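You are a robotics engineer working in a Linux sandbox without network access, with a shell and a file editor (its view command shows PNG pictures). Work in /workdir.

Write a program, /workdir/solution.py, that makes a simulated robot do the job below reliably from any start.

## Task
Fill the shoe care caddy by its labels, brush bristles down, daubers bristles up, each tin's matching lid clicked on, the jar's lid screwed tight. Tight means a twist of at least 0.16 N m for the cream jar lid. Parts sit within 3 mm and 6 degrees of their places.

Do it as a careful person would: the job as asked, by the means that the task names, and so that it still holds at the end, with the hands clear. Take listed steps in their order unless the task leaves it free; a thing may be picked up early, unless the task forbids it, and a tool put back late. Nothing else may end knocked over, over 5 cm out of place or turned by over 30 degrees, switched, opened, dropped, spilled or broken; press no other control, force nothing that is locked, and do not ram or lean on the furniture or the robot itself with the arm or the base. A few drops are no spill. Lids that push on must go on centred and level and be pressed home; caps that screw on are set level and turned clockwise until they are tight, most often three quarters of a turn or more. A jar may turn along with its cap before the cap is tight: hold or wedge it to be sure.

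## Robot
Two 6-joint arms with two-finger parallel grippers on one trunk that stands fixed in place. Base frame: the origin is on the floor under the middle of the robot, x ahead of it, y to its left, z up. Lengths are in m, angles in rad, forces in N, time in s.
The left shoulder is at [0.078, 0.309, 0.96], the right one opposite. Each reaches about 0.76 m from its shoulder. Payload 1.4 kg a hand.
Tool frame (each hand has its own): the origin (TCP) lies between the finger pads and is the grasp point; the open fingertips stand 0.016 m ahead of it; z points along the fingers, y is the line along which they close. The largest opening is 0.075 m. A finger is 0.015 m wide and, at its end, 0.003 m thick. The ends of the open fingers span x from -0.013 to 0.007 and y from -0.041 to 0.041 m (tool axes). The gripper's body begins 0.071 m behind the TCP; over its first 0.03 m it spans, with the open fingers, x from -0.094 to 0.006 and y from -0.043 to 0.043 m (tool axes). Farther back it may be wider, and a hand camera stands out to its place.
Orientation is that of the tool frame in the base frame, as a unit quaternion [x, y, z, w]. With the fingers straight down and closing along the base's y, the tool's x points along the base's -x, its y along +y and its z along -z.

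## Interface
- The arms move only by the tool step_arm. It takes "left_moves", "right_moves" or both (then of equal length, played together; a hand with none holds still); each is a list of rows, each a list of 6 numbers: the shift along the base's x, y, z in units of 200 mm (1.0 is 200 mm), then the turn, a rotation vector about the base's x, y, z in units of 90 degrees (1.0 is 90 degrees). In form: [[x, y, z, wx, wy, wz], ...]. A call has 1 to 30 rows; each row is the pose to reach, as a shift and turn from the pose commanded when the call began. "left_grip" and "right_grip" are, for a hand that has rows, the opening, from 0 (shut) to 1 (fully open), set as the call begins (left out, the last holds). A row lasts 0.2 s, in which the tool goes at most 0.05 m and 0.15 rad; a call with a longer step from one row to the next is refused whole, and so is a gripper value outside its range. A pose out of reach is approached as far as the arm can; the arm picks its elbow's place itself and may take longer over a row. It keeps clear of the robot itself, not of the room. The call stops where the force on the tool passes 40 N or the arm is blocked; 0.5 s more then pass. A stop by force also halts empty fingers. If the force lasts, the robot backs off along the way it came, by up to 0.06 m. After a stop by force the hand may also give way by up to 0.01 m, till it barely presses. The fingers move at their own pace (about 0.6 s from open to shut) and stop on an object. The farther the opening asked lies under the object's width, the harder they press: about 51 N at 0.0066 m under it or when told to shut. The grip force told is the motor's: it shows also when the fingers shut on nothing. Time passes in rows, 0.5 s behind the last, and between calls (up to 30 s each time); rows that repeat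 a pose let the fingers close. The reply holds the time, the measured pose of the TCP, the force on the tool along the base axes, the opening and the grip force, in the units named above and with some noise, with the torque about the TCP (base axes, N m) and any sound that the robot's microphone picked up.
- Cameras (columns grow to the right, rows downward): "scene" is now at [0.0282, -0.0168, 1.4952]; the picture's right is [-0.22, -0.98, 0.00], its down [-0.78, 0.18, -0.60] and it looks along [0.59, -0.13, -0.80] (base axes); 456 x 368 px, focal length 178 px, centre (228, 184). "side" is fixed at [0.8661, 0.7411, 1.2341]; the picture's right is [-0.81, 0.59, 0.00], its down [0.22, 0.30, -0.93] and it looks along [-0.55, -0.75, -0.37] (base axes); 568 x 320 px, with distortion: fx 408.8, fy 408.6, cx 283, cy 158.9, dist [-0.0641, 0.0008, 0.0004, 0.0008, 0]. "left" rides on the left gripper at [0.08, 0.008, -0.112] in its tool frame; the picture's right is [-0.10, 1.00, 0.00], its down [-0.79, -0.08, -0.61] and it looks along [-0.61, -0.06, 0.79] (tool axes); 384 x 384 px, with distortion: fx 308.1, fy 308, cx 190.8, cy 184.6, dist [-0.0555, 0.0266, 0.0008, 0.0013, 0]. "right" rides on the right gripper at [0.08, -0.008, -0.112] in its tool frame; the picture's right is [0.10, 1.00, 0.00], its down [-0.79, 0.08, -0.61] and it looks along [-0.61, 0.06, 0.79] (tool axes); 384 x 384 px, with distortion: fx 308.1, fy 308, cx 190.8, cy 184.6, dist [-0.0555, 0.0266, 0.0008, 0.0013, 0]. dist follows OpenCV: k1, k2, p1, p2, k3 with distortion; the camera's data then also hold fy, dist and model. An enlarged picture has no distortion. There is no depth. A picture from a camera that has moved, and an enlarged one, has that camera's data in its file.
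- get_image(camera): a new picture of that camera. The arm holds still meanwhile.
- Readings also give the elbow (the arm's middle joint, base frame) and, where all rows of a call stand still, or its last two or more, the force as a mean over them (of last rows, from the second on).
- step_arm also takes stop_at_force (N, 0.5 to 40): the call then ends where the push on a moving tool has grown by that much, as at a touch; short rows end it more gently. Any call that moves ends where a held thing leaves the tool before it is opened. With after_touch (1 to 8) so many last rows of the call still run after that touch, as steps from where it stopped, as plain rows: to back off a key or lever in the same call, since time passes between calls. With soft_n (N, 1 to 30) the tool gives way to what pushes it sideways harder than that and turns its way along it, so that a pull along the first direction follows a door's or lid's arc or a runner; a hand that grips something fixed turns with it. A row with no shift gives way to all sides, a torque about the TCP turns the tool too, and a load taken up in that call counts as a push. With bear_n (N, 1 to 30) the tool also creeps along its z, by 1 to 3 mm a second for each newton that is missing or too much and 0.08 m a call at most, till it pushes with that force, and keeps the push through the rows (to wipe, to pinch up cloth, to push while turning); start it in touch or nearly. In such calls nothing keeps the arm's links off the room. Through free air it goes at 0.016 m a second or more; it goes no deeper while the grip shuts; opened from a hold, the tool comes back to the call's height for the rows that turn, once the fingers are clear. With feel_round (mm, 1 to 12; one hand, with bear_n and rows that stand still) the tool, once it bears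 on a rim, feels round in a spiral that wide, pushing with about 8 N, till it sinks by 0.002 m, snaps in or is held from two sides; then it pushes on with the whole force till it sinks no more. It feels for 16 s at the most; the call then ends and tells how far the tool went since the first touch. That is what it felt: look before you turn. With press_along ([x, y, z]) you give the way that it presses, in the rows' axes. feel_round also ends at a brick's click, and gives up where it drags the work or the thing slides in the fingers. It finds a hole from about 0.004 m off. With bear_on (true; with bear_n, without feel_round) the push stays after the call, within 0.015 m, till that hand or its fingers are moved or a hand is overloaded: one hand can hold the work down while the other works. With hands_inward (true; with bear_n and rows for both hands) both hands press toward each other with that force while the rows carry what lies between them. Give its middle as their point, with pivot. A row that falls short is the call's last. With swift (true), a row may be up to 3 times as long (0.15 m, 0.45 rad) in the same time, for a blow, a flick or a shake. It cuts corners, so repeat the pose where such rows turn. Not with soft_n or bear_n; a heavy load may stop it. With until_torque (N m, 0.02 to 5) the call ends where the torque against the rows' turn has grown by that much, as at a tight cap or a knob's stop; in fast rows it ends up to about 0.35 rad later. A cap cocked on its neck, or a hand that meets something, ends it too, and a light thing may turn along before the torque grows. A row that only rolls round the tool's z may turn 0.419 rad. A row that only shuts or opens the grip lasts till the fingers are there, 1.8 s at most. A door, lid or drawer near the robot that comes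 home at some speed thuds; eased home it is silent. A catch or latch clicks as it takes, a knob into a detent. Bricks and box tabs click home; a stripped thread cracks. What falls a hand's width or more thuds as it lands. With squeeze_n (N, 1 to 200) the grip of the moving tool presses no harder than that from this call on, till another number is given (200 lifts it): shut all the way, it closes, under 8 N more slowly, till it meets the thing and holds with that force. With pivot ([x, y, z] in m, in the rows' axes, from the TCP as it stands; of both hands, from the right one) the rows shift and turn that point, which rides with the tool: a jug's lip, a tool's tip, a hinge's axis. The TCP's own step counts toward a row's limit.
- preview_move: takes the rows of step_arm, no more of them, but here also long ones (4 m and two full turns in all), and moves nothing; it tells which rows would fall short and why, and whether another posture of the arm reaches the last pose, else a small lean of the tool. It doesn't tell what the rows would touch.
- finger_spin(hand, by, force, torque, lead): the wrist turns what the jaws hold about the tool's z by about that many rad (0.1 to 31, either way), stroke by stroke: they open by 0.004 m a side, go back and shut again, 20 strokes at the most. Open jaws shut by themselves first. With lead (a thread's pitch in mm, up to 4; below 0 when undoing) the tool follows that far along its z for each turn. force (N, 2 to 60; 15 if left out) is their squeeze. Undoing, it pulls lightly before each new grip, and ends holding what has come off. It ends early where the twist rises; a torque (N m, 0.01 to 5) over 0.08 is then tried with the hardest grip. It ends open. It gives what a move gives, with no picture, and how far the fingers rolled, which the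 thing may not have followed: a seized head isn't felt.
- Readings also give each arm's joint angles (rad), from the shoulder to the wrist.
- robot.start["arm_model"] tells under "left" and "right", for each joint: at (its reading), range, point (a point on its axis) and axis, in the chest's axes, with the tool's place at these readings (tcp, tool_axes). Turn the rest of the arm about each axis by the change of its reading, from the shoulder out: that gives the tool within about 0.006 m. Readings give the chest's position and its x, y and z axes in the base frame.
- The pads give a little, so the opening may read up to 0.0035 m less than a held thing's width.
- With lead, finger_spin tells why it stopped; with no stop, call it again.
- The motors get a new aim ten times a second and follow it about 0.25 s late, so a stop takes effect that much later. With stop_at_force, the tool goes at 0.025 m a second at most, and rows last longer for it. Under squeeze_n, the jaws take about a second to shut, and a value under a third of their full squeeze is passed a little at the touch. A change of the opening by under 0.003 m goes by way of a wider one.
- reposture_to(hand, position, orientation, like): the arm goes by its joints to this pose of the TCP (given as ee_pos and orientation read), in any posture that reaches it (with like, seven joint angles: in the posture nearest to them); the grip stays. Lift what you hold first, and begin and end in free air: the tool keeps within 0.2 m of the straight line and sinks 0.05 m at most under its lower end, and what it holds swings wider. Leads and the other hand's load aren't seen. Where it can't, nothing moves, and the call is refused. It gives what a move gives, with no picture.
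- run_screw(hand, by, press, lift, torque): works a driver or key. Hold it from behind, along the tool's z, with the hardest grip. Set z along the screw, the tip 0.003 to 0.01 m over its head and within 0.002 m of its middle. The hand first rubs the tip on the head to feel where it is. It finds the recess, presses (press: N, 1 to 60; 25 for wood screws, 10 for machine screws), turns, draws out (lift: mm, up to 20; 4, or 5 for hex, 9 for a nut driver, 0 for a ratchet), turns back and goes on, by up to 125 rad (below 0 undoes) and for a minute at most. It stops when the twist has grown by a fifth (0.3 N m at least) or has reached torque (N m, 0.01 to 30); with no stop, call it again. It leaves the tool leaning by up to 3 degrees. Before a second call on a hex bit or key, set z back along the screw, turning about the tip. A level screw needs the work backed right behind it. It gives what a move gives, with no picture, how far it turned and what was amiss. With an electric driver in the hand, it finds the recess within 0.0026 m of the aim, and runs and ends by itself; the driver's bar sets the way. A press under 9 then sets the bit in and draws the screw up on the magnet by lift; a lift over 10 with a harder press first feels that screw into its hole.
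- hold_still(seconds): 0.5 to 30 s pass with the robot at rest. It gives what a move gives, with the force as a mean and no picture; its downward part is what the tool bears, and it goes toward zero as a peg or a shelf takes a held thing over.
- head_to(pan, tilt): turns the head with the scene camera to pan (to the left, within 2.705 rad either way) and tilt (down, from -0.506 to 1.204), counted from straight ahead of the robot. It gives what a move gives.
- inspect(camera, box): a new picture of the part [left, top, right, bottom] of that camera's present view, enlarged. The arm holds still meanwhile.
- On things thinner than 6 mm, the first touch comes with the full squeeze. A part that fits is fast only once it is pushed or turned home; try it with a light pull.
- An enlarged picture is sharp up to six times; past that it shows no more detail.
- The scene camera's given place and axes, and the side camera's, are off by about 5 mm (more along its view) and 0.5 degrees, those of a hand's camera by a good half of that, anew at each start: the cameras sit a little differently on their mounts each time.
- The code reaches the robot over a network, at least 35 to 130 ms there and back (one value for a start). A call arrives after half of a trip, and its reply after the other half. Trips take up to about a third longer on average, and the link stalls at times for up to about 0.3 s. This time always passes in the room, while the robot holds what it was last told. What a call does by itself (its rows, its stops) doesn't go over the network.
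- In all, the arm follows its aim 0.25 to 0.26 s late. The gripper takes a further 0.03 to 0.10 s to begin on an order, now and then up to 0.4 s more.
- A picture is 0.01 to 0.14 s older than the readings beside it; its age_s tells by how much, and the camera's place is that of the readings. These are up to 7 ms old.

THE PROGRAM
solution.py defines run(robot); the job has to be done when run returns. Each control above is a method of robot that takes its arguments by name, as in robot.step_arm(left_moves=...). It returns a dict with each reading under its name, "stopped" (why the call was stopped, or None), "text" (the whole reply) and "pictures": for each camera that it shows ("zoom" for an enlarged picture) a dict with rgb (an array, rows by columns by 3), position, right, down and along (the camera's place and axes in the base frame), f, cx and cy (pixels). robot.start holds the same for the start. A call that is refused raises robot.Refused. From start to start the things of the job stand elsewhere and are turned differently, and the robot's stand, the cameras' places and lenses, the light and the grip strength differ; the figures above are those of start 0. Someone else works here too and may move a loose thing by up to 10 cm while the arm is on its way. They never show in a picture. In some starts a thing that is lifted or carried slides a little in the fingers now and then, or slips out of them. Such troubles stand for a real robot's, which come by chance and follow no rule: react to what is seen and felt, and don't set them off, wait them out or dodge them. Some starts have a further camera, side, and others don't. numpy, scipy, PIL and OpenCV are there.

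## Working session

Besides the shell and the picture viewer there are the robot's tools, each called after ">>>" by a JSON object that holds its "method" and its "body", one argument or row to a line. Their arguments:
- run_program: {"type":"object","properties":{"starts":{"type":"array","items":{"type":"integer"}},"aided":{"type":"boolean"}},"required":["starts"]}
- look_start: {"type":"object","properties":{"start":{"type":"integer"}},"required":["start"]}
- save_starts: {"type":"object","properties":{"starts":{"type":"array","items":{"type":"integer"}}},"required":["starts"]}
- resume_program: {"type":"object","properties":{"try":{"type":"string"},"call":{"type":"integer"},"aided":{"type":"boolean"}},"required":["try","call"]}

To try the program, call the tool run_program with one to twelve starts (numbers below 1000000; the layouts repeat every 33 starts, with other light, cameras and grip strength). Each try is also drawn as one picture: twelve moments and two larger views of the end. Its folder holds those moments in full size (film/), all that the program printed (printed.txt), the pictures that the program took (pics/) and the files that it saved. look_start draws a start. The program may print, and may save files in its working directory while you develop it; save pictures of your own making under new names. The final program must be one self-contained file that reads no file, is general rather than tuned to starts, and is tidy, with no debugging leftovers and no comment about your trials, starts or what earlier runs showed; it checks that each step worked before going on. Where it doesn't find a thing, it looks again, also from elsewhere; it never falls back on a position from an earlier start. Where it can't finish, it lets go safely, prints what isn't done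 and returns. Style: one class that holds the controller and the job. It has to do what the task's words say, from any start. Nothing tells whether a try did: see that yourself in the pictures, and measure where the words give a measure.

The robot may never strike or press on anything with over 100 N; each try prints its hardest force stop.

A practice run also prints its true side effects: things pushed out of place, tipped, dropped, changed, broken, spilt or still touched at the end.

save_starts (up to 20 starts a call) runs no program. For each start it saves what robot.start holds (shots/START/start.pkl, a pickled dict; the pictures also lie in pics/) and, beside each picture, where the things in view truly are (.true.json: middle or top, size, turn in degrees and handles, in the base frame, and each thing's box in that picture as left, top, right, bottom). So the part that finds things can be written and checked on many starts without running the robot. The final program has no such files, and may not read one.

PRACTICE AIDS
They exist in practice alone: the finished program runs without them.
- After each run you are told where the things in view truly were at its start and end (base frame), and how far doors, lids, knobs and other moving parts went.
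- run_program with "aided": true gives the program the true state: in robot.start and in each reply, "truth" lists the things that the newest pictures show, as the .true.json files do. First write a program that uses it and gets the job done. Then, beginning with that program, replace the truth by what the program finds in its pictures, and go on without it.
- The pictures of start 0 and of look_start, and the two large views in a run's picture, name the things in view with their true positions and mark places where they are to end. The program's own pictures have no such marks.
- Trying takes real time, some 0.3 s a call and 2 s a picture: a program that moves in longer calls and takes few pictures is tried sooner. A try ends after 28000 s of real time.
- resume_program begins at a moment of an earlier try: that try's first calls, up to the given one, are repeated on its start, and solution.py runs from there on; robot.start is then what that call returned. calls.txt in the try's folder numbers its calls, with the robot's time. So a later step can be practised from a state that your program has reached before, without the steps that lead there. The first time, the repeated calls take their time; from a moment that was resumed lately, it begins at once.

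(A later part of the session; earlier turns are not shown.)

View /workdir/v.png

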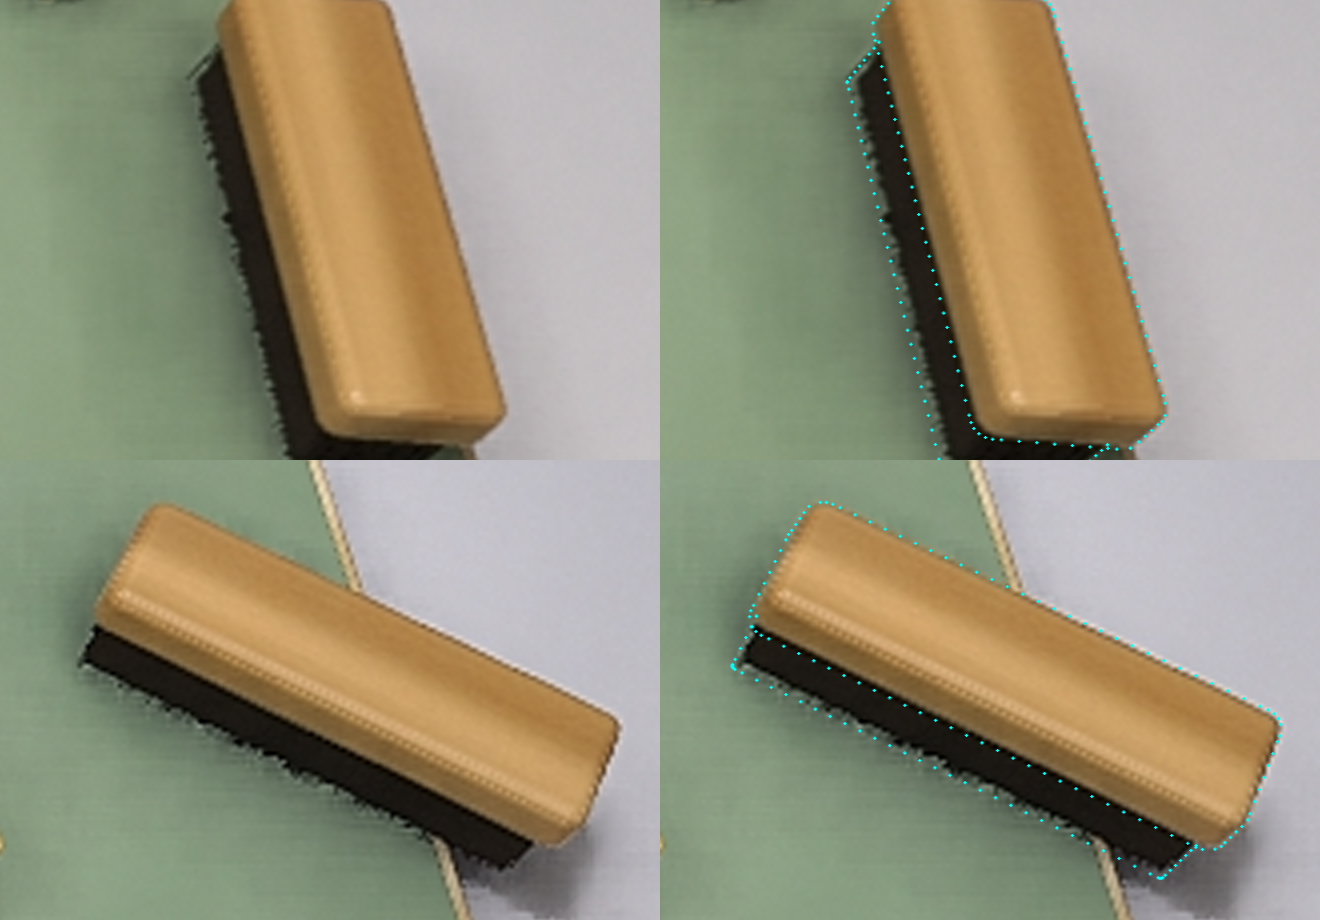

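```bash
cd /workdir; wc -l src/*.py dev/*.py; cat build.py
```

```text
   202 src/a_head.py
    97 src/a_head2.py
   194 src/b_tables.py
    17 src/c_aaa.py
   206 src/c_vision.py
   209 src/d_survey.py
   268 src/e_arm.py
   227 src/f_plan.py
   315 src/g_job.py
    80 dev/arm.py
   109 dev/ba.py
    14 dev/bp.py
    16 dev/cal0.py
    39 dev/cal1.py
    40 dev/cal2.py
    18 dev/chk.py
    27 dev/col.py
    57 dev/dbg.py
   123 dev/debug.py
     7 dev/ed.py
    22 dev/g1.py
  1735 dev/job.py
    26 dev/k0.py
     5 dev/l1.py
     7 dev/m1.py
    11 dev/m2.py
    27 dev/p1.py
     5 dev/q.py
    10 dev/r2.py
     2 dev/r3.py
    27 dev/rings.py
    25 dev/s_cap.py
    12 dev/show.py
    13 dev/t1.py
     8 dev/t10.py
    22 dev/t11.py
     3 dev/t12.py
    37 dev/t13.py
    18 dev/t14.py
    60 dev/t2.py
     7 dev/t3.py
    15 dev/t4.py
    24 dev/t5.py
     9 dev/t6.py
    20 dev/t7.py
    29 dev/t8.py
     8 dev/t9.py
    49 dev/vis.py
  4501 total
import glob
s=''.join(open(f).read() for f in sorted(glob.glob('/workdir/src/*.py')))
open('/workdir/dev/job.py','w').write(s)
print(len(s.splitlines()),'lines')
```

```bash
cd /workdir; cat src/a_head.py src/a_head2.py src/b_tables.py src/c_aaa.py
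```

```text
"""Fills the shoe care caddy by its labels and closes the tins and the jar.

All poses are 4 x 4 matrices in the caddy's frame: origin on the work board under the
caddy's middle, x away from the robot, y to its left, z up. Tables are in millimetres.
"""
from types import SimpleNamespace as Record

import cv2
import numpy as np
from scipy.spatial.transform import Rotation

MM = 0.001
DEG = np.pi / 180
X, Y, Z = np.eye(3)


# ---------------------------------------------------------------- geometry

def pose(shift=(0, 0, 0), turn=(0, 0, 0)):
    """Poses from shifts and rotation vectors, singly or in stacks."""
    shift, turn = np.broadcast_arrays(np.asarray(shift, float), np.asarray(turn, float))
    T = np.zeros(shift.shape[:-1] + (4, 4))
    T[..., :3, :3] = Rotation.from_rotvec(turn.reshape(-1, 3).copy()).as_matrix().reshape(T[..., :3, :3].shape)
    T[..., :3, 3] = shift
    T[..., 3, 3] = 1
    return T


def spin(axis, angle):
    return pose(turn=np.asarray(angle, float)[..., None] * axis)


def inv(T):
    out = T.copy()
    out[..., :3, :3] = np.swapaxes(T[..., :3, :3], -1, -2)
    out[..., :3, 3] = -np.einsum('...ji,...j->...i', T[..., :3, :3], T[..., :3, 3])
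    return out


def apply(T, points):
    """Carries (n, 3) points by a pose or a stack of poses."""
    return points @ np.swapaxes(T[..., :3, :3], -1, -2) + T[..., None, :3, 3]


def gap(A, B):
    """Shift and rotation vector that lead from pose A to pose B."""
    R = B[..., :3, :3] @ np.swapaxes(A[..., :3, :3], -1, -2)
    turn = Rotation.from_matrix(R.reshape(-1, 3, 3)).as_rotvec().reshape(R.shape[:-1])
    return np.concatenate([B[..., :3, 3] - A[..., :3, 3], turn], -1)


def moved(T, step):
    """The pose after a shift and a turn about its own origin; undoes gap."""
    step = np.asarray(step, float)
    out = pose(turn=step[..., 3:]) @ T
    out[..., :3, 3] = T[..., :3, 3] + step[..., :3]
    return out


def raised(T, height):
    return pose(np.asarray(height, float)[..., None] * Z) @ T


def frame(origin, *axes):
    """The pose whose axes come nearest to the given ones."""
    u, _, vt = np.linalg.svd(np.column_stack(axes))
    T = pose(origin)
    T[:3, :3] = u @ vt
    return T


def norm(v):
    return np.linalg.norm(v, axis=-1)


def unit(v):
    return v / (norm(v)[..., None] + 1e-12)


def slope(T):
    """Angle between a pose's z and the vertical."""
    return np.arccos(np.clip(T[..., 2, 2], -1, 1))


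def box_distance(points, boxes):
    """Signed distance to the nearest of some boxes (x0, x1, y0, y1, z0, z1)."""
    best = np.full(points.shape[:-1], np.inf)
    for box in boxes:
        d = np.maximum(box[::2] - points, points - box[1::2])
        best = np.minimum(best, norm(np.maximum(d, 0)) + np.minimum(d.max(-1), 0))
    return best


# ---------------------------------------------------------------- outlines and shapes

def contour(corners, paints, closed=True, spacing=4.0, normal=Z):
    """Edge points along a polygon; its inside lies to the left, seen against the normal."""
    corners = np.array(corners, float)
    ends = np.roll(corners, -1, 0) if closed else corners[1:]
    points, tangents = [], []
    for a, b in zip(corners, ends):
        n = max(1, round(norm(b - a) / spacing))
        points += [a + (b - a) * (k + 0.5) / n for k in range(n)]
        tangents += [unit(b - a)] * n
    return Record(points=np.array(points) * MM, tangents=np.array(tangents), outward=np.cross(tangents, normal),
                  paints=np.tile([PAINTS.index(p) for p in paints], (len(points), 1)))


def rectangle(x0, x1, y0, y1, z):
    return [(x0, y0, z), (x1, y0, z), (x1, y1, z), (x0, y1, z)]


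def circle(x, y, z, radius, n=32):
    radius /= np.cos(np.pi / n)
    return [(x + radius * np.cos(a), y + radius * np.sin(a), z) for a in np.arange(n) * 2 * np.pi / n]


def joined(records):
    return Record(**{key: np.concatenate([vars(r)[key] for r in records]) for key in vars(records[0])})


def picked(record, index):
    return Record(**{key: value[index] for key, value in vars(record).items()})


def carried(T, edges):
    R = T[:3, :3].T
    return Record(points=apply(T, edges.points), tangents=edges.tangents @ R, outward=edges.outward @ R,
                  paints=edges.paints)


def loft(profile, core=(0, 0)):
    """A solid whose profile (radius, height, paint from there on) is swept round a rectangular core."""
    r, z = np.array([row[:2] for row in profile], float).T * MM
    paints = np.array([PAINTS.index(row[2]) for row in profile[:-1]])
    core = np.array(core) * MM
    if core.any():
        anchors, angles = [], []
        corners = core * [(1, 1), (-1, 1), (-1, -1), (1, -1)]
        for k, (a, b) in enumerate(zip(corners, np.roll(corners, -1, 0))):
            n = round(norm(b - a) / 0.004)
            anchors += [a] * 5 + [a + (b - a) * (i + 0.5) / n for i in range(n)]
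            angles += list(k + np.linspace(0, 1, 5)) + [k + 1] * n
        anchors, angles = np.array(anchors), np.array(angles) * np.pi / 2
    else:
        n = 56 if r.max() > 0.015 else 28
        anchors, angles = np.zeros((n, 2)), np.arange(n) * 2 * np.pi / n
    radial = np.column_stack([np.cos(angles), np.sin(angles), 0 * angles])
    anchors = np.column_stack([anchors, 0 * angles]) * (r > 0)[:, None, None]
    points = anchors + r[:, None, None] * radial + z[:, None, None] * Z
    dr, dz = unit(np.column_stack([np.diff(r), np.diff(z)])).T
    normals = dz[:, None, None] * radial - dr[:, None, None] * Z

    step = np.roll(points, -1, 1) - points
    area = norm(np.cross(points[1:] - points[:-1], step[1:] + step[:-1])).ravel()
    draw = np.searchsorted(np.cumsum(area), (np.arange(400) + 0.5) / 400 * area.sum())
    i, j = np.unravel_index(draw, normals.shape[:2])
    t = 0.1 + 0.8 * (np.arange(400) * 0.618 % 1)[:, None]
    t = np.where(r[i, None] == 0, np.sqrt(t), np.where(r[i + 1, None] == 0, 1 - np.sqrt(t), t))
    skin = Record(points=points[i, j] * (1 - t) + points[i + 1, j] * t, normals=normals[i, j], paints=paints[i])

    convex = dr[:-1] * dz[1:] - dz[:-1] * dr[1:] > 1e-3
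    slabs = [(min(r[k], r[k + 1]), z[k], z[k + 1]) for k in range(len(dz)) if z[k + 1] - z[k] > 0.9 * MM]
    return Record(points=points, normals=normals, tangents=np.cross(Z, radial), paints=paints, convex=convex,
                  skin=skin, hull=points[1:-1][convex][:, ::2].reshape(-1, 3), slabs=slabs, core=core,
                  half=core + r.max(), height=z.max(), round=not core.any())


def shape_distance(shape, T, points):
    """Signed distance from points to a lofted solid at pose T."""
    p = (points - T[:3, 3]) @ T[:3, :3]
    reach = norm(np.maximum(abs(p[..., :2]) - shape.core, 0))
    best = np.full(reach.shape, np.inf)
    for radius, low, high in shape.slabs:
        a, b = reach - radius, np.maximum(low - p[..., 2], p[..., 2] - high)
        best = np.minimum(best, np.hypot(np.maximum(a, 0), np.maximum(b, 0)) + np.minimum(np.maximum(a, b), 0))
    return best


def outline(shape, T, eye):
    """The silhouette and the paint borders that a lofted solid shows to an eye."""
    P, N, paints = shape.points, shape.normals, shape.paints
    facing = (N * (apply(inv(T), eye[None]) - P[:-1])).sum(-1)
    below, above = facing[:-1] > 0, facing[1:] > 0
    i, j = np.nonzero((below != above) & shape.convex[:, None])
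    found = [Record(points=P[i + 1, j], tangents=shape.tangents[j], outward=N[i, j] + N[i + 1, j],
                    paints=np.column_stack([paints[i + above[i, j]], 0 * i]))]
    i, j = np.nonzero(below & above & (paints[:-1] != paints[1:])[:, None])
    found.append(Record(points=P[i + 1, j], tangents=shape.tangents[j], outward=unit(P[i + 2, j] - P[i + 1, j]),
                        paints=np.column_stack([paints[i], paints[i + 1]])))
    for i, j in zip(*np.nonzero(facing * np.roll(facing, -1, 1) < 0)):
        k = (j + 1) % P.shape[1]
        t = facing[i, j] / (facing[i, j] - facing[i, k])
        a, b = P[i:i + 2, j] * (1 - t) + P[i:i + 2, k] * t
        n = int(norm(b - a) / 0.0025)
        if n:
            found.append(Record(points=a + (b - a) * (np.arange(n)[:, None] + 0.5) / n,
                                tangents=np.tile(unit(b - a), (n, 1)), outward=np.tile(N[i, j], (n, 1)),
                                paints=np.tile([paints[i], 0], (n, 1))))
    return carried(T, joined(found))


# ---------------------------------------------------------------- the robot

JOINT_LOW = np.array([-2.58, -1.536, 0.42, -1.536, 0.035, -2.059]) + 0.04
JOINT_HIGH = np.array([2.58, 2.059, 3.054, 1.536, 3.107, 2.059]) - 0.04
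JOINT_MIDDLE = np.array([0.3, 0.6, 1.3, 0.9, np.pi / 2, 0])
UPPER_ARM, FOREARM, FOREARM_RISE = 0.264, 0.245, 0.06
TRUNK = np.array([(-0.3, 0.182, -0.44, 0.44, 0.8, 0.928), (0.0, 0.12, 0.24, 0.36, 0.8, 1.02),
                  (0.0, 0.12, -0.36, -0.24, 0.8, 1.02), (-0.06, 0.06, -0.06, 0.06, 0.8, 1.6)])
FINGERS_DOWN = spin(Y, np.pi)
FULL_OPENING = 75.2 * MM
# How far into the margins below a grasp may go when there is no other, and how far one stroke turns a cap.
GRAZE = 5 * MM
STROKE = 150 * DEG
# The push (N) that keeps the jar from turning in its pocket, and the twist (N m) beyond the wrist's drag that is tight.
JAR_PRESS = 30.0
TIGHT_TWIST = 0.21

# How far a joint sags from its aim, how far the aim must lead it against friction, and half its gear's play.
SAG = np.array([0, 0.2, 0.2, 0.05, 0, 0]) * DEG
FRICTION_LEAD = np.array([0.35, 1.2, 0.7, 0.55, 0.65, 0.55]) * DEG
PLAY = 0.2 * DEG
STIFFNESS = np.array([80, 85, 95, 25, 13, 10])
# A one-row kick moves a joint by a share of what it exceeds a threshold by, with some scatter.
KICK_THRESHOLD = np.array([0.8, 2.0, 1.6, 0.85, 1.25, 1.1]) * DEG
KICK_SHARE = np.array([0.35, 0.5, 0.65, 0.55, 0.5, 0.4])
KICK_SCATTER = np.array([0.08, 0.08, 0.12, 0.05, 0.03, 0.05]) * DEG
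JOINT_CHOICES = np.arange(1, 64)[:, None] >> np.arange(6) & 1

# An arm's errors: joint zeros, joint gains, gear play, the arm's stand, and a rest that holds only nearby.
ERROR_MEAN = np.r_[np.zeros(12), np.array([0.2, 0.08, 0.05, 0.12, 0.12, 0.2]) * DEG, np.zeros(12)]
ERROR_SPREAD = np.r_[np.array([1.0, 1.0, 1.2, 2.5, 2.5, 2.5]) * DEG, [0.003, 0.005, 0.005, 0.012, 0.012, 0.004],
                     [0.08 * DEG] * 6, [10 * MM] * 3, [0.8 * DEG] * 3, [0.7 * MM] * 3, [0.18 * DEG] * 3]

# The finger's silhouette in the hand camera: tool x, distance outside the pad, tool z.
FINGER_OUTLINE = [(7, 23.4, -54.2), (7, 6.7, -14.3), (7, 1.8, 12.8), (4.8, 0, 15.1), (-8, 0, 14.1), (-40.5, 0, -33.3)]
NIP = np.array([-0.5, 0, 11]) * MM

# Balls (x, y, z, radius) round a shut finger and round the gripper's body, each with a margin.
FINGER_BALLS = np.array([(x, thick / 2, z, thick / 2 + margin) for z, thick, margin, back in (
    (14, 2.5, 1.2, -7), (10, 3, 1.5, -9), (6, 3.7, 1.8, -12), (2, 4.5, 2, -15), (-2.5, 5.5, 2, -18), (-7, 6.7, 2, -21),
    (-12, 8.3, 2.5, -24.5), (-17, 10, 2.5, -28), (-23, 12, 3, -32), (-30, 14, 3, -38), (-38, 17, 3, -44),
    (-47, 21, 3, -50), (-58, 25, 3, -59)) for x in np.linspace(back, 7 - thick / 2, 3)]) * MM
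BODY_BALLS = np.array([(x, y, -82, 16) for x in (-85, -58, -30, -3) for y in (-34, 0, 34)]
                      + [(-44, 0, -118, 35), (-44, 0, -155, 35), (10, 0, -122, 12), (34, 0, -119, 11),
                         (56, 0, -116, 11), (80, 0, -112, 24)]) * MM
WRIST_BALLS = np.array([(0, 0, 0, 45), (35, 0, 55, 40), (74, 0, 0, 38), (74, 0, 55, 38)]) * MM
FOREARM_BALLS = np.array([(120, 0, 60, 40), (185, 0, 60, 40)]) * MM


def links(side, q):
    """Shoulder, elbow, wrist, hand and tool of an arm, from its stand, for joint angles or stacks of them."""
    shoulder = spin(Z, -side * q[..., 0]) @ pose(0.02 * X, q[..., 1:2] * Y)
    elbow = shoulder @ pose(UPPER_ARM * Z, (q[..., 2:3] - np.pi / 2) * Y)
    wrist = elbow @ pose(FOREARM * X + FOREARM_RISE * Z, q[..., 3:4] * Y)
    hand = wrist @ pose(0.074 * X, side * (q[..., 4:5] - np.pi / 2) * Z)
    tool = hand @ spin(X, -side * q[..., 5]) @ pose((0.1663, 0, -0.044), np.pi / 2 * Y)
    return shoulder, elbow, wrist, hand, tool


def joints(side, tool):
    """Joint angles for tool poses given from the arm's stand; NaN where out of reach."""
    hand = tool[..., :3, 3] - 0.044 * tool[..., :3, 0] - 0.1663 * tool[..., :3, 2]
    azimuth = np.arctan2(hand[..., 1], hand[..., 0])
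    M = spin(Z, -azimuth) @ tool @ spin(Y, -np.pi / 2)
    pitch = np.arctan2(-M[..., 2, 0], M[..., 0, 0])
    out = norm(hand[..., :2]) - 0.02 - 0.074 * np.cos(pitch)
    up = hand[..., 2] + 0.074 * np.sin(pitch)
    forearm = np.hypot(FOREARM, FOREARM_RISE)
    cosine = (out ** 2 + up ** 2 - UPPER_ARM ** 2 - forearm ** 2) / (2 * UPPER_ARM * forearm)
    bend = np.arccos(np.where(abs(cosine) <= 1, cosine, np.nan))
    lean = np.arctan2(out, up) - np.arctan2(forearm * np.sin(bend), UPPER_ARM + forearm * np.cos(bend))
    elbow = bend + np.arctan2(FOREARM_RISE, FOREARM)
    return np.stack([-side * azimuth, lean, elbow, pitch - lean - elbow + np.pi / 2,
                     np.pi / 2 + side * np.arcsin(np.clip(M[..., 1, 0], -1, 1)),
                     -side * np.arctan2(-M[..., 1, 2], M[..., 1, 1])], -1)


def jacobian(side, q, hold):
    """How a frame on the tool shifts and turns with each joint, in the stand's axes."""
    frames = links(side, q + np.vstack([np.zeros(6), 1e-5 * np.eye(6)]))[-1] @ hold
    return gap(frames[0], frames[1:]).T / 1e-5


def burden(q):
    """By what factor each joint's friction grows with the weight that it carries."""
    elbow, wrist, hand = (norm(link[..., :2, 3]) for link in links(1, q)[1:4])
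    factor = np.ones(q.shape)
    factor[..., 1] = 0.15 + elbow + wrist + hand
    factor[..., 3] += abs(hand - wrist) / 0.074
    return factor


def joint_room(q):
    """The least distance of any joint from its limits; negative when out of reach."""
    return np.nan_to_num(np.minimum(q - JOINT_LOW, JOINT_HIGH - q).min(-1), nan=-1.0)


# ---------------------------------------------------------------- the work station

# Each paint's colour, lit from above once the board is balanced to its own, and the shades it takes in shadow and gloss.
COLOURS = {
    'any': ((128, 128, 128), 0.0, 9.0),
    'board': ((137, 158, 125), 0.4, 1.5),
    'rim': ((200, 170, 120), 0.4, 1.5),
    'wood': ((140, 88, 54), 0.3, 1.6),
    'pocket': ((100, 60, 38), 0.2, 2.0),
    'paper': ((240, 235, 215), 0.4, 1.3),
    'metal': ((175, 178, 168), 0.4, 1.6),
    'black': ((42, 42, 41), 0.1, 1.7),
    'black wax': ((64, 64, 61), 0.3, 2.0),
    'brown': ((130, 78, 43), 0.3, 1.5),
    'brown wax': ((88, 58, 42), 0.3, 1.7),
    'red': ((163, 35, 29), 0.3, 1.5),
    'red wax': ((125, 47, 44), 0.3, 1.6),
    'green': ((68, 114, 87), 0.25, 1.5),
    'china': ((215, 215, 203), 0.45, 1.4),
    'cream': ((245, 238, 198), 0.45, 1.3),
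    'beech': ((185, 143, 85), 0.35, 1.4),
    'yellow': ((236, 203, 112), 0.35, 1.3),
}
# An upright face is darker, and the board's light shifts its hue.
SIDE_SHADE, SIDE_HUE = 0.6, np.array([-0.08, -0.13])
PAINTS = list(COLOURS)
TYPICAL, DARKEST, BRIGHTEST = (np.array([c[k] for c in COLOURS.values()], float) for k in range(3))

BOARD_HEIGHT = 0.76
TABLE = np.array([-190, 600, -800, 800, -50, -11]) * MM
BOARD = np.array([-152.5, 112.5, -410, 410, -11, 0]) * MM
STANDS = [(10, 190), (-55, 190)]
FIXTURES = np.array([(-94, 94, -153, 153, 0, 8), (-91, 8, -150, 150, 0, 21), (8, 91, -150, 150, 0, 27),
                     (8, 91, -150, -48, 0, 42)] + [(x - 16, x + 16, y - 16, y + 16, 0, 25) for x, y in STANDS]) * MM
GROUND = np.vstack([TABLE, BOARD, FIXTURES])
# The shoe rack, its spare shelf, the shoes and the spray bottle stand behind the board.
KEEP_OUT = np.array([(177, 450, -58, 202, -11, 6), (177, 450, -58, 202, 128, 156), (205, 450, -58, 202, 0, 190),
                     (118, 450, 222, 500, -11, 7), (195, 450, -380, -58, -11, 160),
                     (158, 265, -450, -378, -11, 240)]) * MM
# By how many degrees the fingers may meet a part askew, to turn it as they close, where no square grasp will do.
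ASKEW = {'brush': (4, 7, 10, 13), 'block': (12, 24), 'lid': (8,), 'cap': (8,)}
WORK_AREA = np.array([-190, 175, -530, 540, -11, 60]) * MM

LABELS = joined([contour(rectangle(*label), ('paper', 'wood'), spacing=5.0) for label in (
    [(-86.8, -69.6, y - 28.15, y + 28.15, 22.5) for y in (111, 37, -37, -111)]
    + [(17.2, 34.5, 54.4, 110.6, 27.9), (17.2, 34.5, -44.2, 2.1, 27.9),
       (17.2, 34.5, -97.3, -50.9, 42.9), (17.2, 34.5, -147.3, -100.9, 42.9)])])
LANDMARKS = joined(
    [LABELS,
     contour(rectangle(-145.7, -131.6, -50.1, 50.1, 0.5), ('paper', 'board'), spacing=6.0),
     contour(rectangle(-148.8, 108.8, -406.3, 406.3, 0.3), ('board', 'rim'), spacing=12.0)]
    + [contour(rim, ('pocket', 'wood'), spacing=6.0) for rim in (
        [circle(-36.5, y, 21, 26.9) for y in (111, 37, -37)]
        + [circle(-36.5, -111, 21, 23.3), circle(65.5, -73.8, 42, 7.4, 14), circle(65.5, -123.8, 42, 7.4, 14),
           rectangle(43.7, 83.9, 21.5, 143.3, 27), rectangle(50.3, 77.5, -39.6, -2.4, 27)])])


def tin_shape(paint):
    return loft([(0, 0, paint), (24, 0, paint), (25.7, 1.7, paint), (26, 9, paint), (27.4, 14.6, paint),
                 (25.2, 15.1, 'metal'), (25.2, 26, 'metal'), (24.8, 26.9, 'metal'), (24.15, 26.7, f'{paint} wax'),
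                 (0, 26.7, paint)])


def lid_shape(paint, radius, height):
    return loft([(0, 0, paint), (radius, 0, paint), (radius - 0.4, height - 0.8, paint), (0, height, paint)])


def dauber_shape(paint):
    return loft([(0, 0, 'beech'), (6.6, 0, 'beech'), (6.6, 67, 'beech'), (11.8, 74, 'beech'), (11.8, 80, 'beech'),
                 (11, 80.3, paint), (11, 96, paint), (9, 99, paint), (0, 99, paint)])


JAR = loft([(0, 0, 'china'), (21, 0, 'china'), (22.5, 1.5, 'china'), (22.5, 15.9, 'green'), (22.5, 35.6, 'china'),
            (22.5, 38.8, 'china'), (21.6, 40.2, 'china'), (19.6, 40.8, 'china'), (19.6, 51.2, 'china'),
            (19, 52, 'china'), (17.45, 52, 'cream'), (0, 52, 'cream')])
BRUSH = loft([(0, 0, 'black'), (1, 0, 'black'), (1, 21, 'beech'), (4, 21, 'beech'), (5, 23, 'beech'),
              (5, 34, 'beech'), (4, 36.2, 'beech'), (2, 37, 'beech'), (0, 37, 'beech')], core=(55, 14))
BLOCK = loft([(0, 0, 'yellow'), (1, 0, 'yellow'), (2, 1, 'yellow'), (2, 33, 'yellow'), (1, 34, 'yellow'),
              (0, 34, 'yellow')], core=(16, 11))


# The block's faces, the printed one first, each with x along its longer side; and turns that hardly change its outline.
BLOCK_FACES = pose(17 * MM * Z) @ np.array(
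    [pose(turn=turn * np.pi / 2) @ pose(half * MM * Z) for turn, half in (
        (0 * Y, 17), (2 * Y, 17), (Y, 18), (-Y, 18), (X, 13), (-X, 13))])
BLOCK_LOOKALIKES = pose(17 * MM * Z, np.arange(4)[:, None] * np.pi / 2 * Y) @ pose(-17 * MM * Z)


def grasps_of(shape, nips):
    """Tool poses on a solid that put the nip at these (x, height, depth), pitched all round; with their costs."""
    yaws = [0] if shape.round or shape.half[0] > 0.03 else [0, np.pi / 2]
    table = [(pose(np.array([x, 0, height]) * MM, yaw * Z) @ spin(Y, pitch) @ FINGERS_DOWN
              @ pose(-NIP + depth * MM * Z), 0.15 * rank + 0.2 * (yaw > 0))
             for rank, (x, height, depth) in enumerate(nips) for yaw in yaws for pitch in np.arange(-36, 36) * 5 * DEG]
    tools, costs = (np.array(column) for column in zip(*table))
    palm = np.vstack([BODY_BALLS, [(x * MM, 0, -0.06, 0.008) for x in range(-60, 10, 10)]])
    free = (shape_distance(shape, np.eye(4), apply(tools, palm[:, :3])) > palm[:, 3]).all(1)
    return Record(tools=tools[free], costs=costs[free], widths=2 * (abs(tools[free, :2, 1]) @ shape.half))


def part(name, kind, shape, nips, slot=None, depth=0, on=None):
    """A thing to stow, which goes so deep into its slot (x, y, rim) or onto another part."""
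    seat = pose((np.array(slot) - depth * Z) * MM, np.pi / 2 * Z) if slot else None
    grasps = grasps_of(shape, nips)
    return Record(name=name, kind=kind, shape=shape, grasps=grasps, seat=seat, depth=depth * MM, on=on,
                  lift=0.03 if kind == 'dauber' else 0.015, pose=None, done=False, moves=0, failures=0, doubts=0,
                  penalty=np.zeros((2, len(grasps.costs))))


def all_parts():
    """The parts in the order in which they least hinder one another."""
    parts = [part('suede block', 'block', BLOCK, [(0, 18, 2), (0, 23, 0), (0, 28, 0), (0, 20, -6)], (63.9, -21, 27), 16.8),
             part('brush', 'brush', BRUSH, [(0, 27, 0), (0, 30, 0), (20, 28, 0), (-20, 28, 0)], (63.8, 82.4, 27), 16.8)]
    lid_nips = [(0, 9.5, 0), (0, 11, 0)]
    for paint, y in (('black', 111), ('brown', 37), ('red', -37)):
        tin = part(f'{paint} tin', 'tin', tin_shape(paint), [(0, 20.5, 0)], (-36.5, y, 21), 10.7)
        parts += [tin, part(f'{paint} lid', 'lid', lid_shape(paint, 28.4, 15), lid_nips, depth=11.7, on=tin)]
    jar = part('cream jar', 'jar', JAR, [(0, 24, 4), (0, 29, 0)], (-36.5, -111, 21), 10.7)
    return parts + [
        jar, part('jar lid', 'cap', lid_shape('green', 23.3, 16), lid_nips, depth=12.5, on=jar),
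        part('black dauber', 'dauber', dauber_shape('black'), [(0, 76, 4)], (65.5, -73.8, 42), 32),
        part('white dauber', 'dauber', dauber_shape('china'), [(0, 76, 4)], (65.5, -123.8, 42), 32)]


def ground_height(points):
    height = np.full(points.shape[:-1], TABLE[5])
    for box in GROUND[1:]:
        over = ((points[..., :2] > box[0:4:2]) & (points[..., :2] < box[1:4:2])).all(-1)
        height = np.where(over, np.maximum(height, box[5]), height)
    return height


def levelled(shape, T):
    """The pose turned about the solid's middle till the face that is most nearly down lies level."""
    up = T[2, :3]
    faces = [Z * np.sign(up[2])] + ([unit(up * (1, 1, 0))] if shape.round else [X * np.sign(up[0]), Y * np.sign(up[1])])
    face = T[:3, :3] @ max(faces, key=lambda face: face @ up)
    centre = middle(shape, T)
    return pose(centre, unit(np.cross(face, Z)) * np.arccos(min(face[2], 1))) @ pose(-centre) @ T


def restings(shape, T):
    """How a solid may rest near this pose: flat on what is under its middle, or tipped over the board's edge."""
    centre, level = middle(shape, T), levelled(shape, T)
    sagging = spin(np.cross(Z, level[:3, 2]), np.arange(-6, 7) * DEG * (abs(level[2, 2]) < 0.5))
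    flat = pose(centre) @ sagging @ pose(-centre) @ level
    flat = raised(flat, ground_height(centre) - apply(flat, shape.hull)[..., 2].min(1))
    flat = flat[middle(shape, flat)[:, 2].argmin()]
    points = np.vstack([shape.hull, shape.skin.points])
    found = [flat] if box_distance(apply(flat, points), [BOARD]).min() > -2.5 * MM else []
    over = np.maximum(BOARD[0:4:2] - centre[:2], centre[:2] - BOARD[1:4:2])
    ways = [np.sign(centre[k]) * (X, Y)[k] for k in (0, 1) if -0.008 < over[k] < 0.065]
    for way in ways + [unit(sum(ways))] if len(ways) == 2 else ways:
        tipped = pose(centre, np.arange(3, 36)[:, None] * DEG * np.cross(Z, way)) @ pose(-centre) @ level
        spots = apply(tipped, points)
        on_table = TABLE[5] - spots[..., 2].min(1)
        propped = (ground_height(spots) - spots[..., 2]).max(1) - on_table > 0.2 * MM
        if propped[0] and not propped.all():
            found.append(raised(tipped, on_table)[propped.argmin()])
    return found or [flat]


def resting_turns(shape):
    """The ways a solid can rest, each in several yaws and about its middle: upright, on a side, upside down."""
    half_turn = spin(Z, np.arange(12) * 15 * DEG)
    full_turn = spin(Z, np.arange(16) * 22.5 * DEG)
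    upright = half_turn[:1] if shape.round else half_turn
    sides = [spin(X, np.pi / 2)] + ([spin(Y, np.pi / 2)] if not shape.round and shape.half[0] < shape.height else [])
    lying = np.concatenate([full_turn @ side for side in sides])
    return [turns @ pose(-shape.height / 2 * Z) for turns in (upright, lying, upright @ spin(X, np.pi))]


def middle(shape, T):
    return T[..., :3, 3] + T[..., :3, 2] * shape.height / 2


def symmetries(shape):
    """Turns about its own axis that leave a solid as it was."""
    return spin(Z, np.arange(0, 360, 15 if shape.round else 180) * DEG)


def turned_like(shape, T, other):
    """The pose T, turned about the solid's own axis to come nearest to the other pose."""
    turn = (inv(T) @ other)[:3, :3]
    angle = np.arctan2(turn[1, 0] - turn[0, 1], turn[0, 0] + turn[1, 1])
    return T @ spin(Z, angle if shape.round else np.pi * round(angle / np.pi))


def leanings(angles, axis, height):
    """No tilt, and tilts to both sides by some degrees, about an axis through a solid at some height."""
    angles = np.r_[0, angles, np.negative(angles)] * DEG
    return pose(height * Z, angles[:, None] * axis) @ pose(-height * Z), abs(angles)


class CaddyJob:
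    """The robot's controller and the job that it does."""

    def __init__(self, robot):
        self.robot = robot
        self.random = np.random.default_rng(0)
        self.parts = all_parts()
        self.arms = [self.new_arm('left', 1), self.new_arm('right', -1)]
        self.base = np.eye(4)
        self.scene = None
        self.reply = robot.start
        self.sounds = ''

    def solids(self, *without):
        """Shape and pose of each part whose place is known."""
        return [(p.shape, p.pose) for p in self.parts if p.pose is not None and not any(p is w for w in without)]
```

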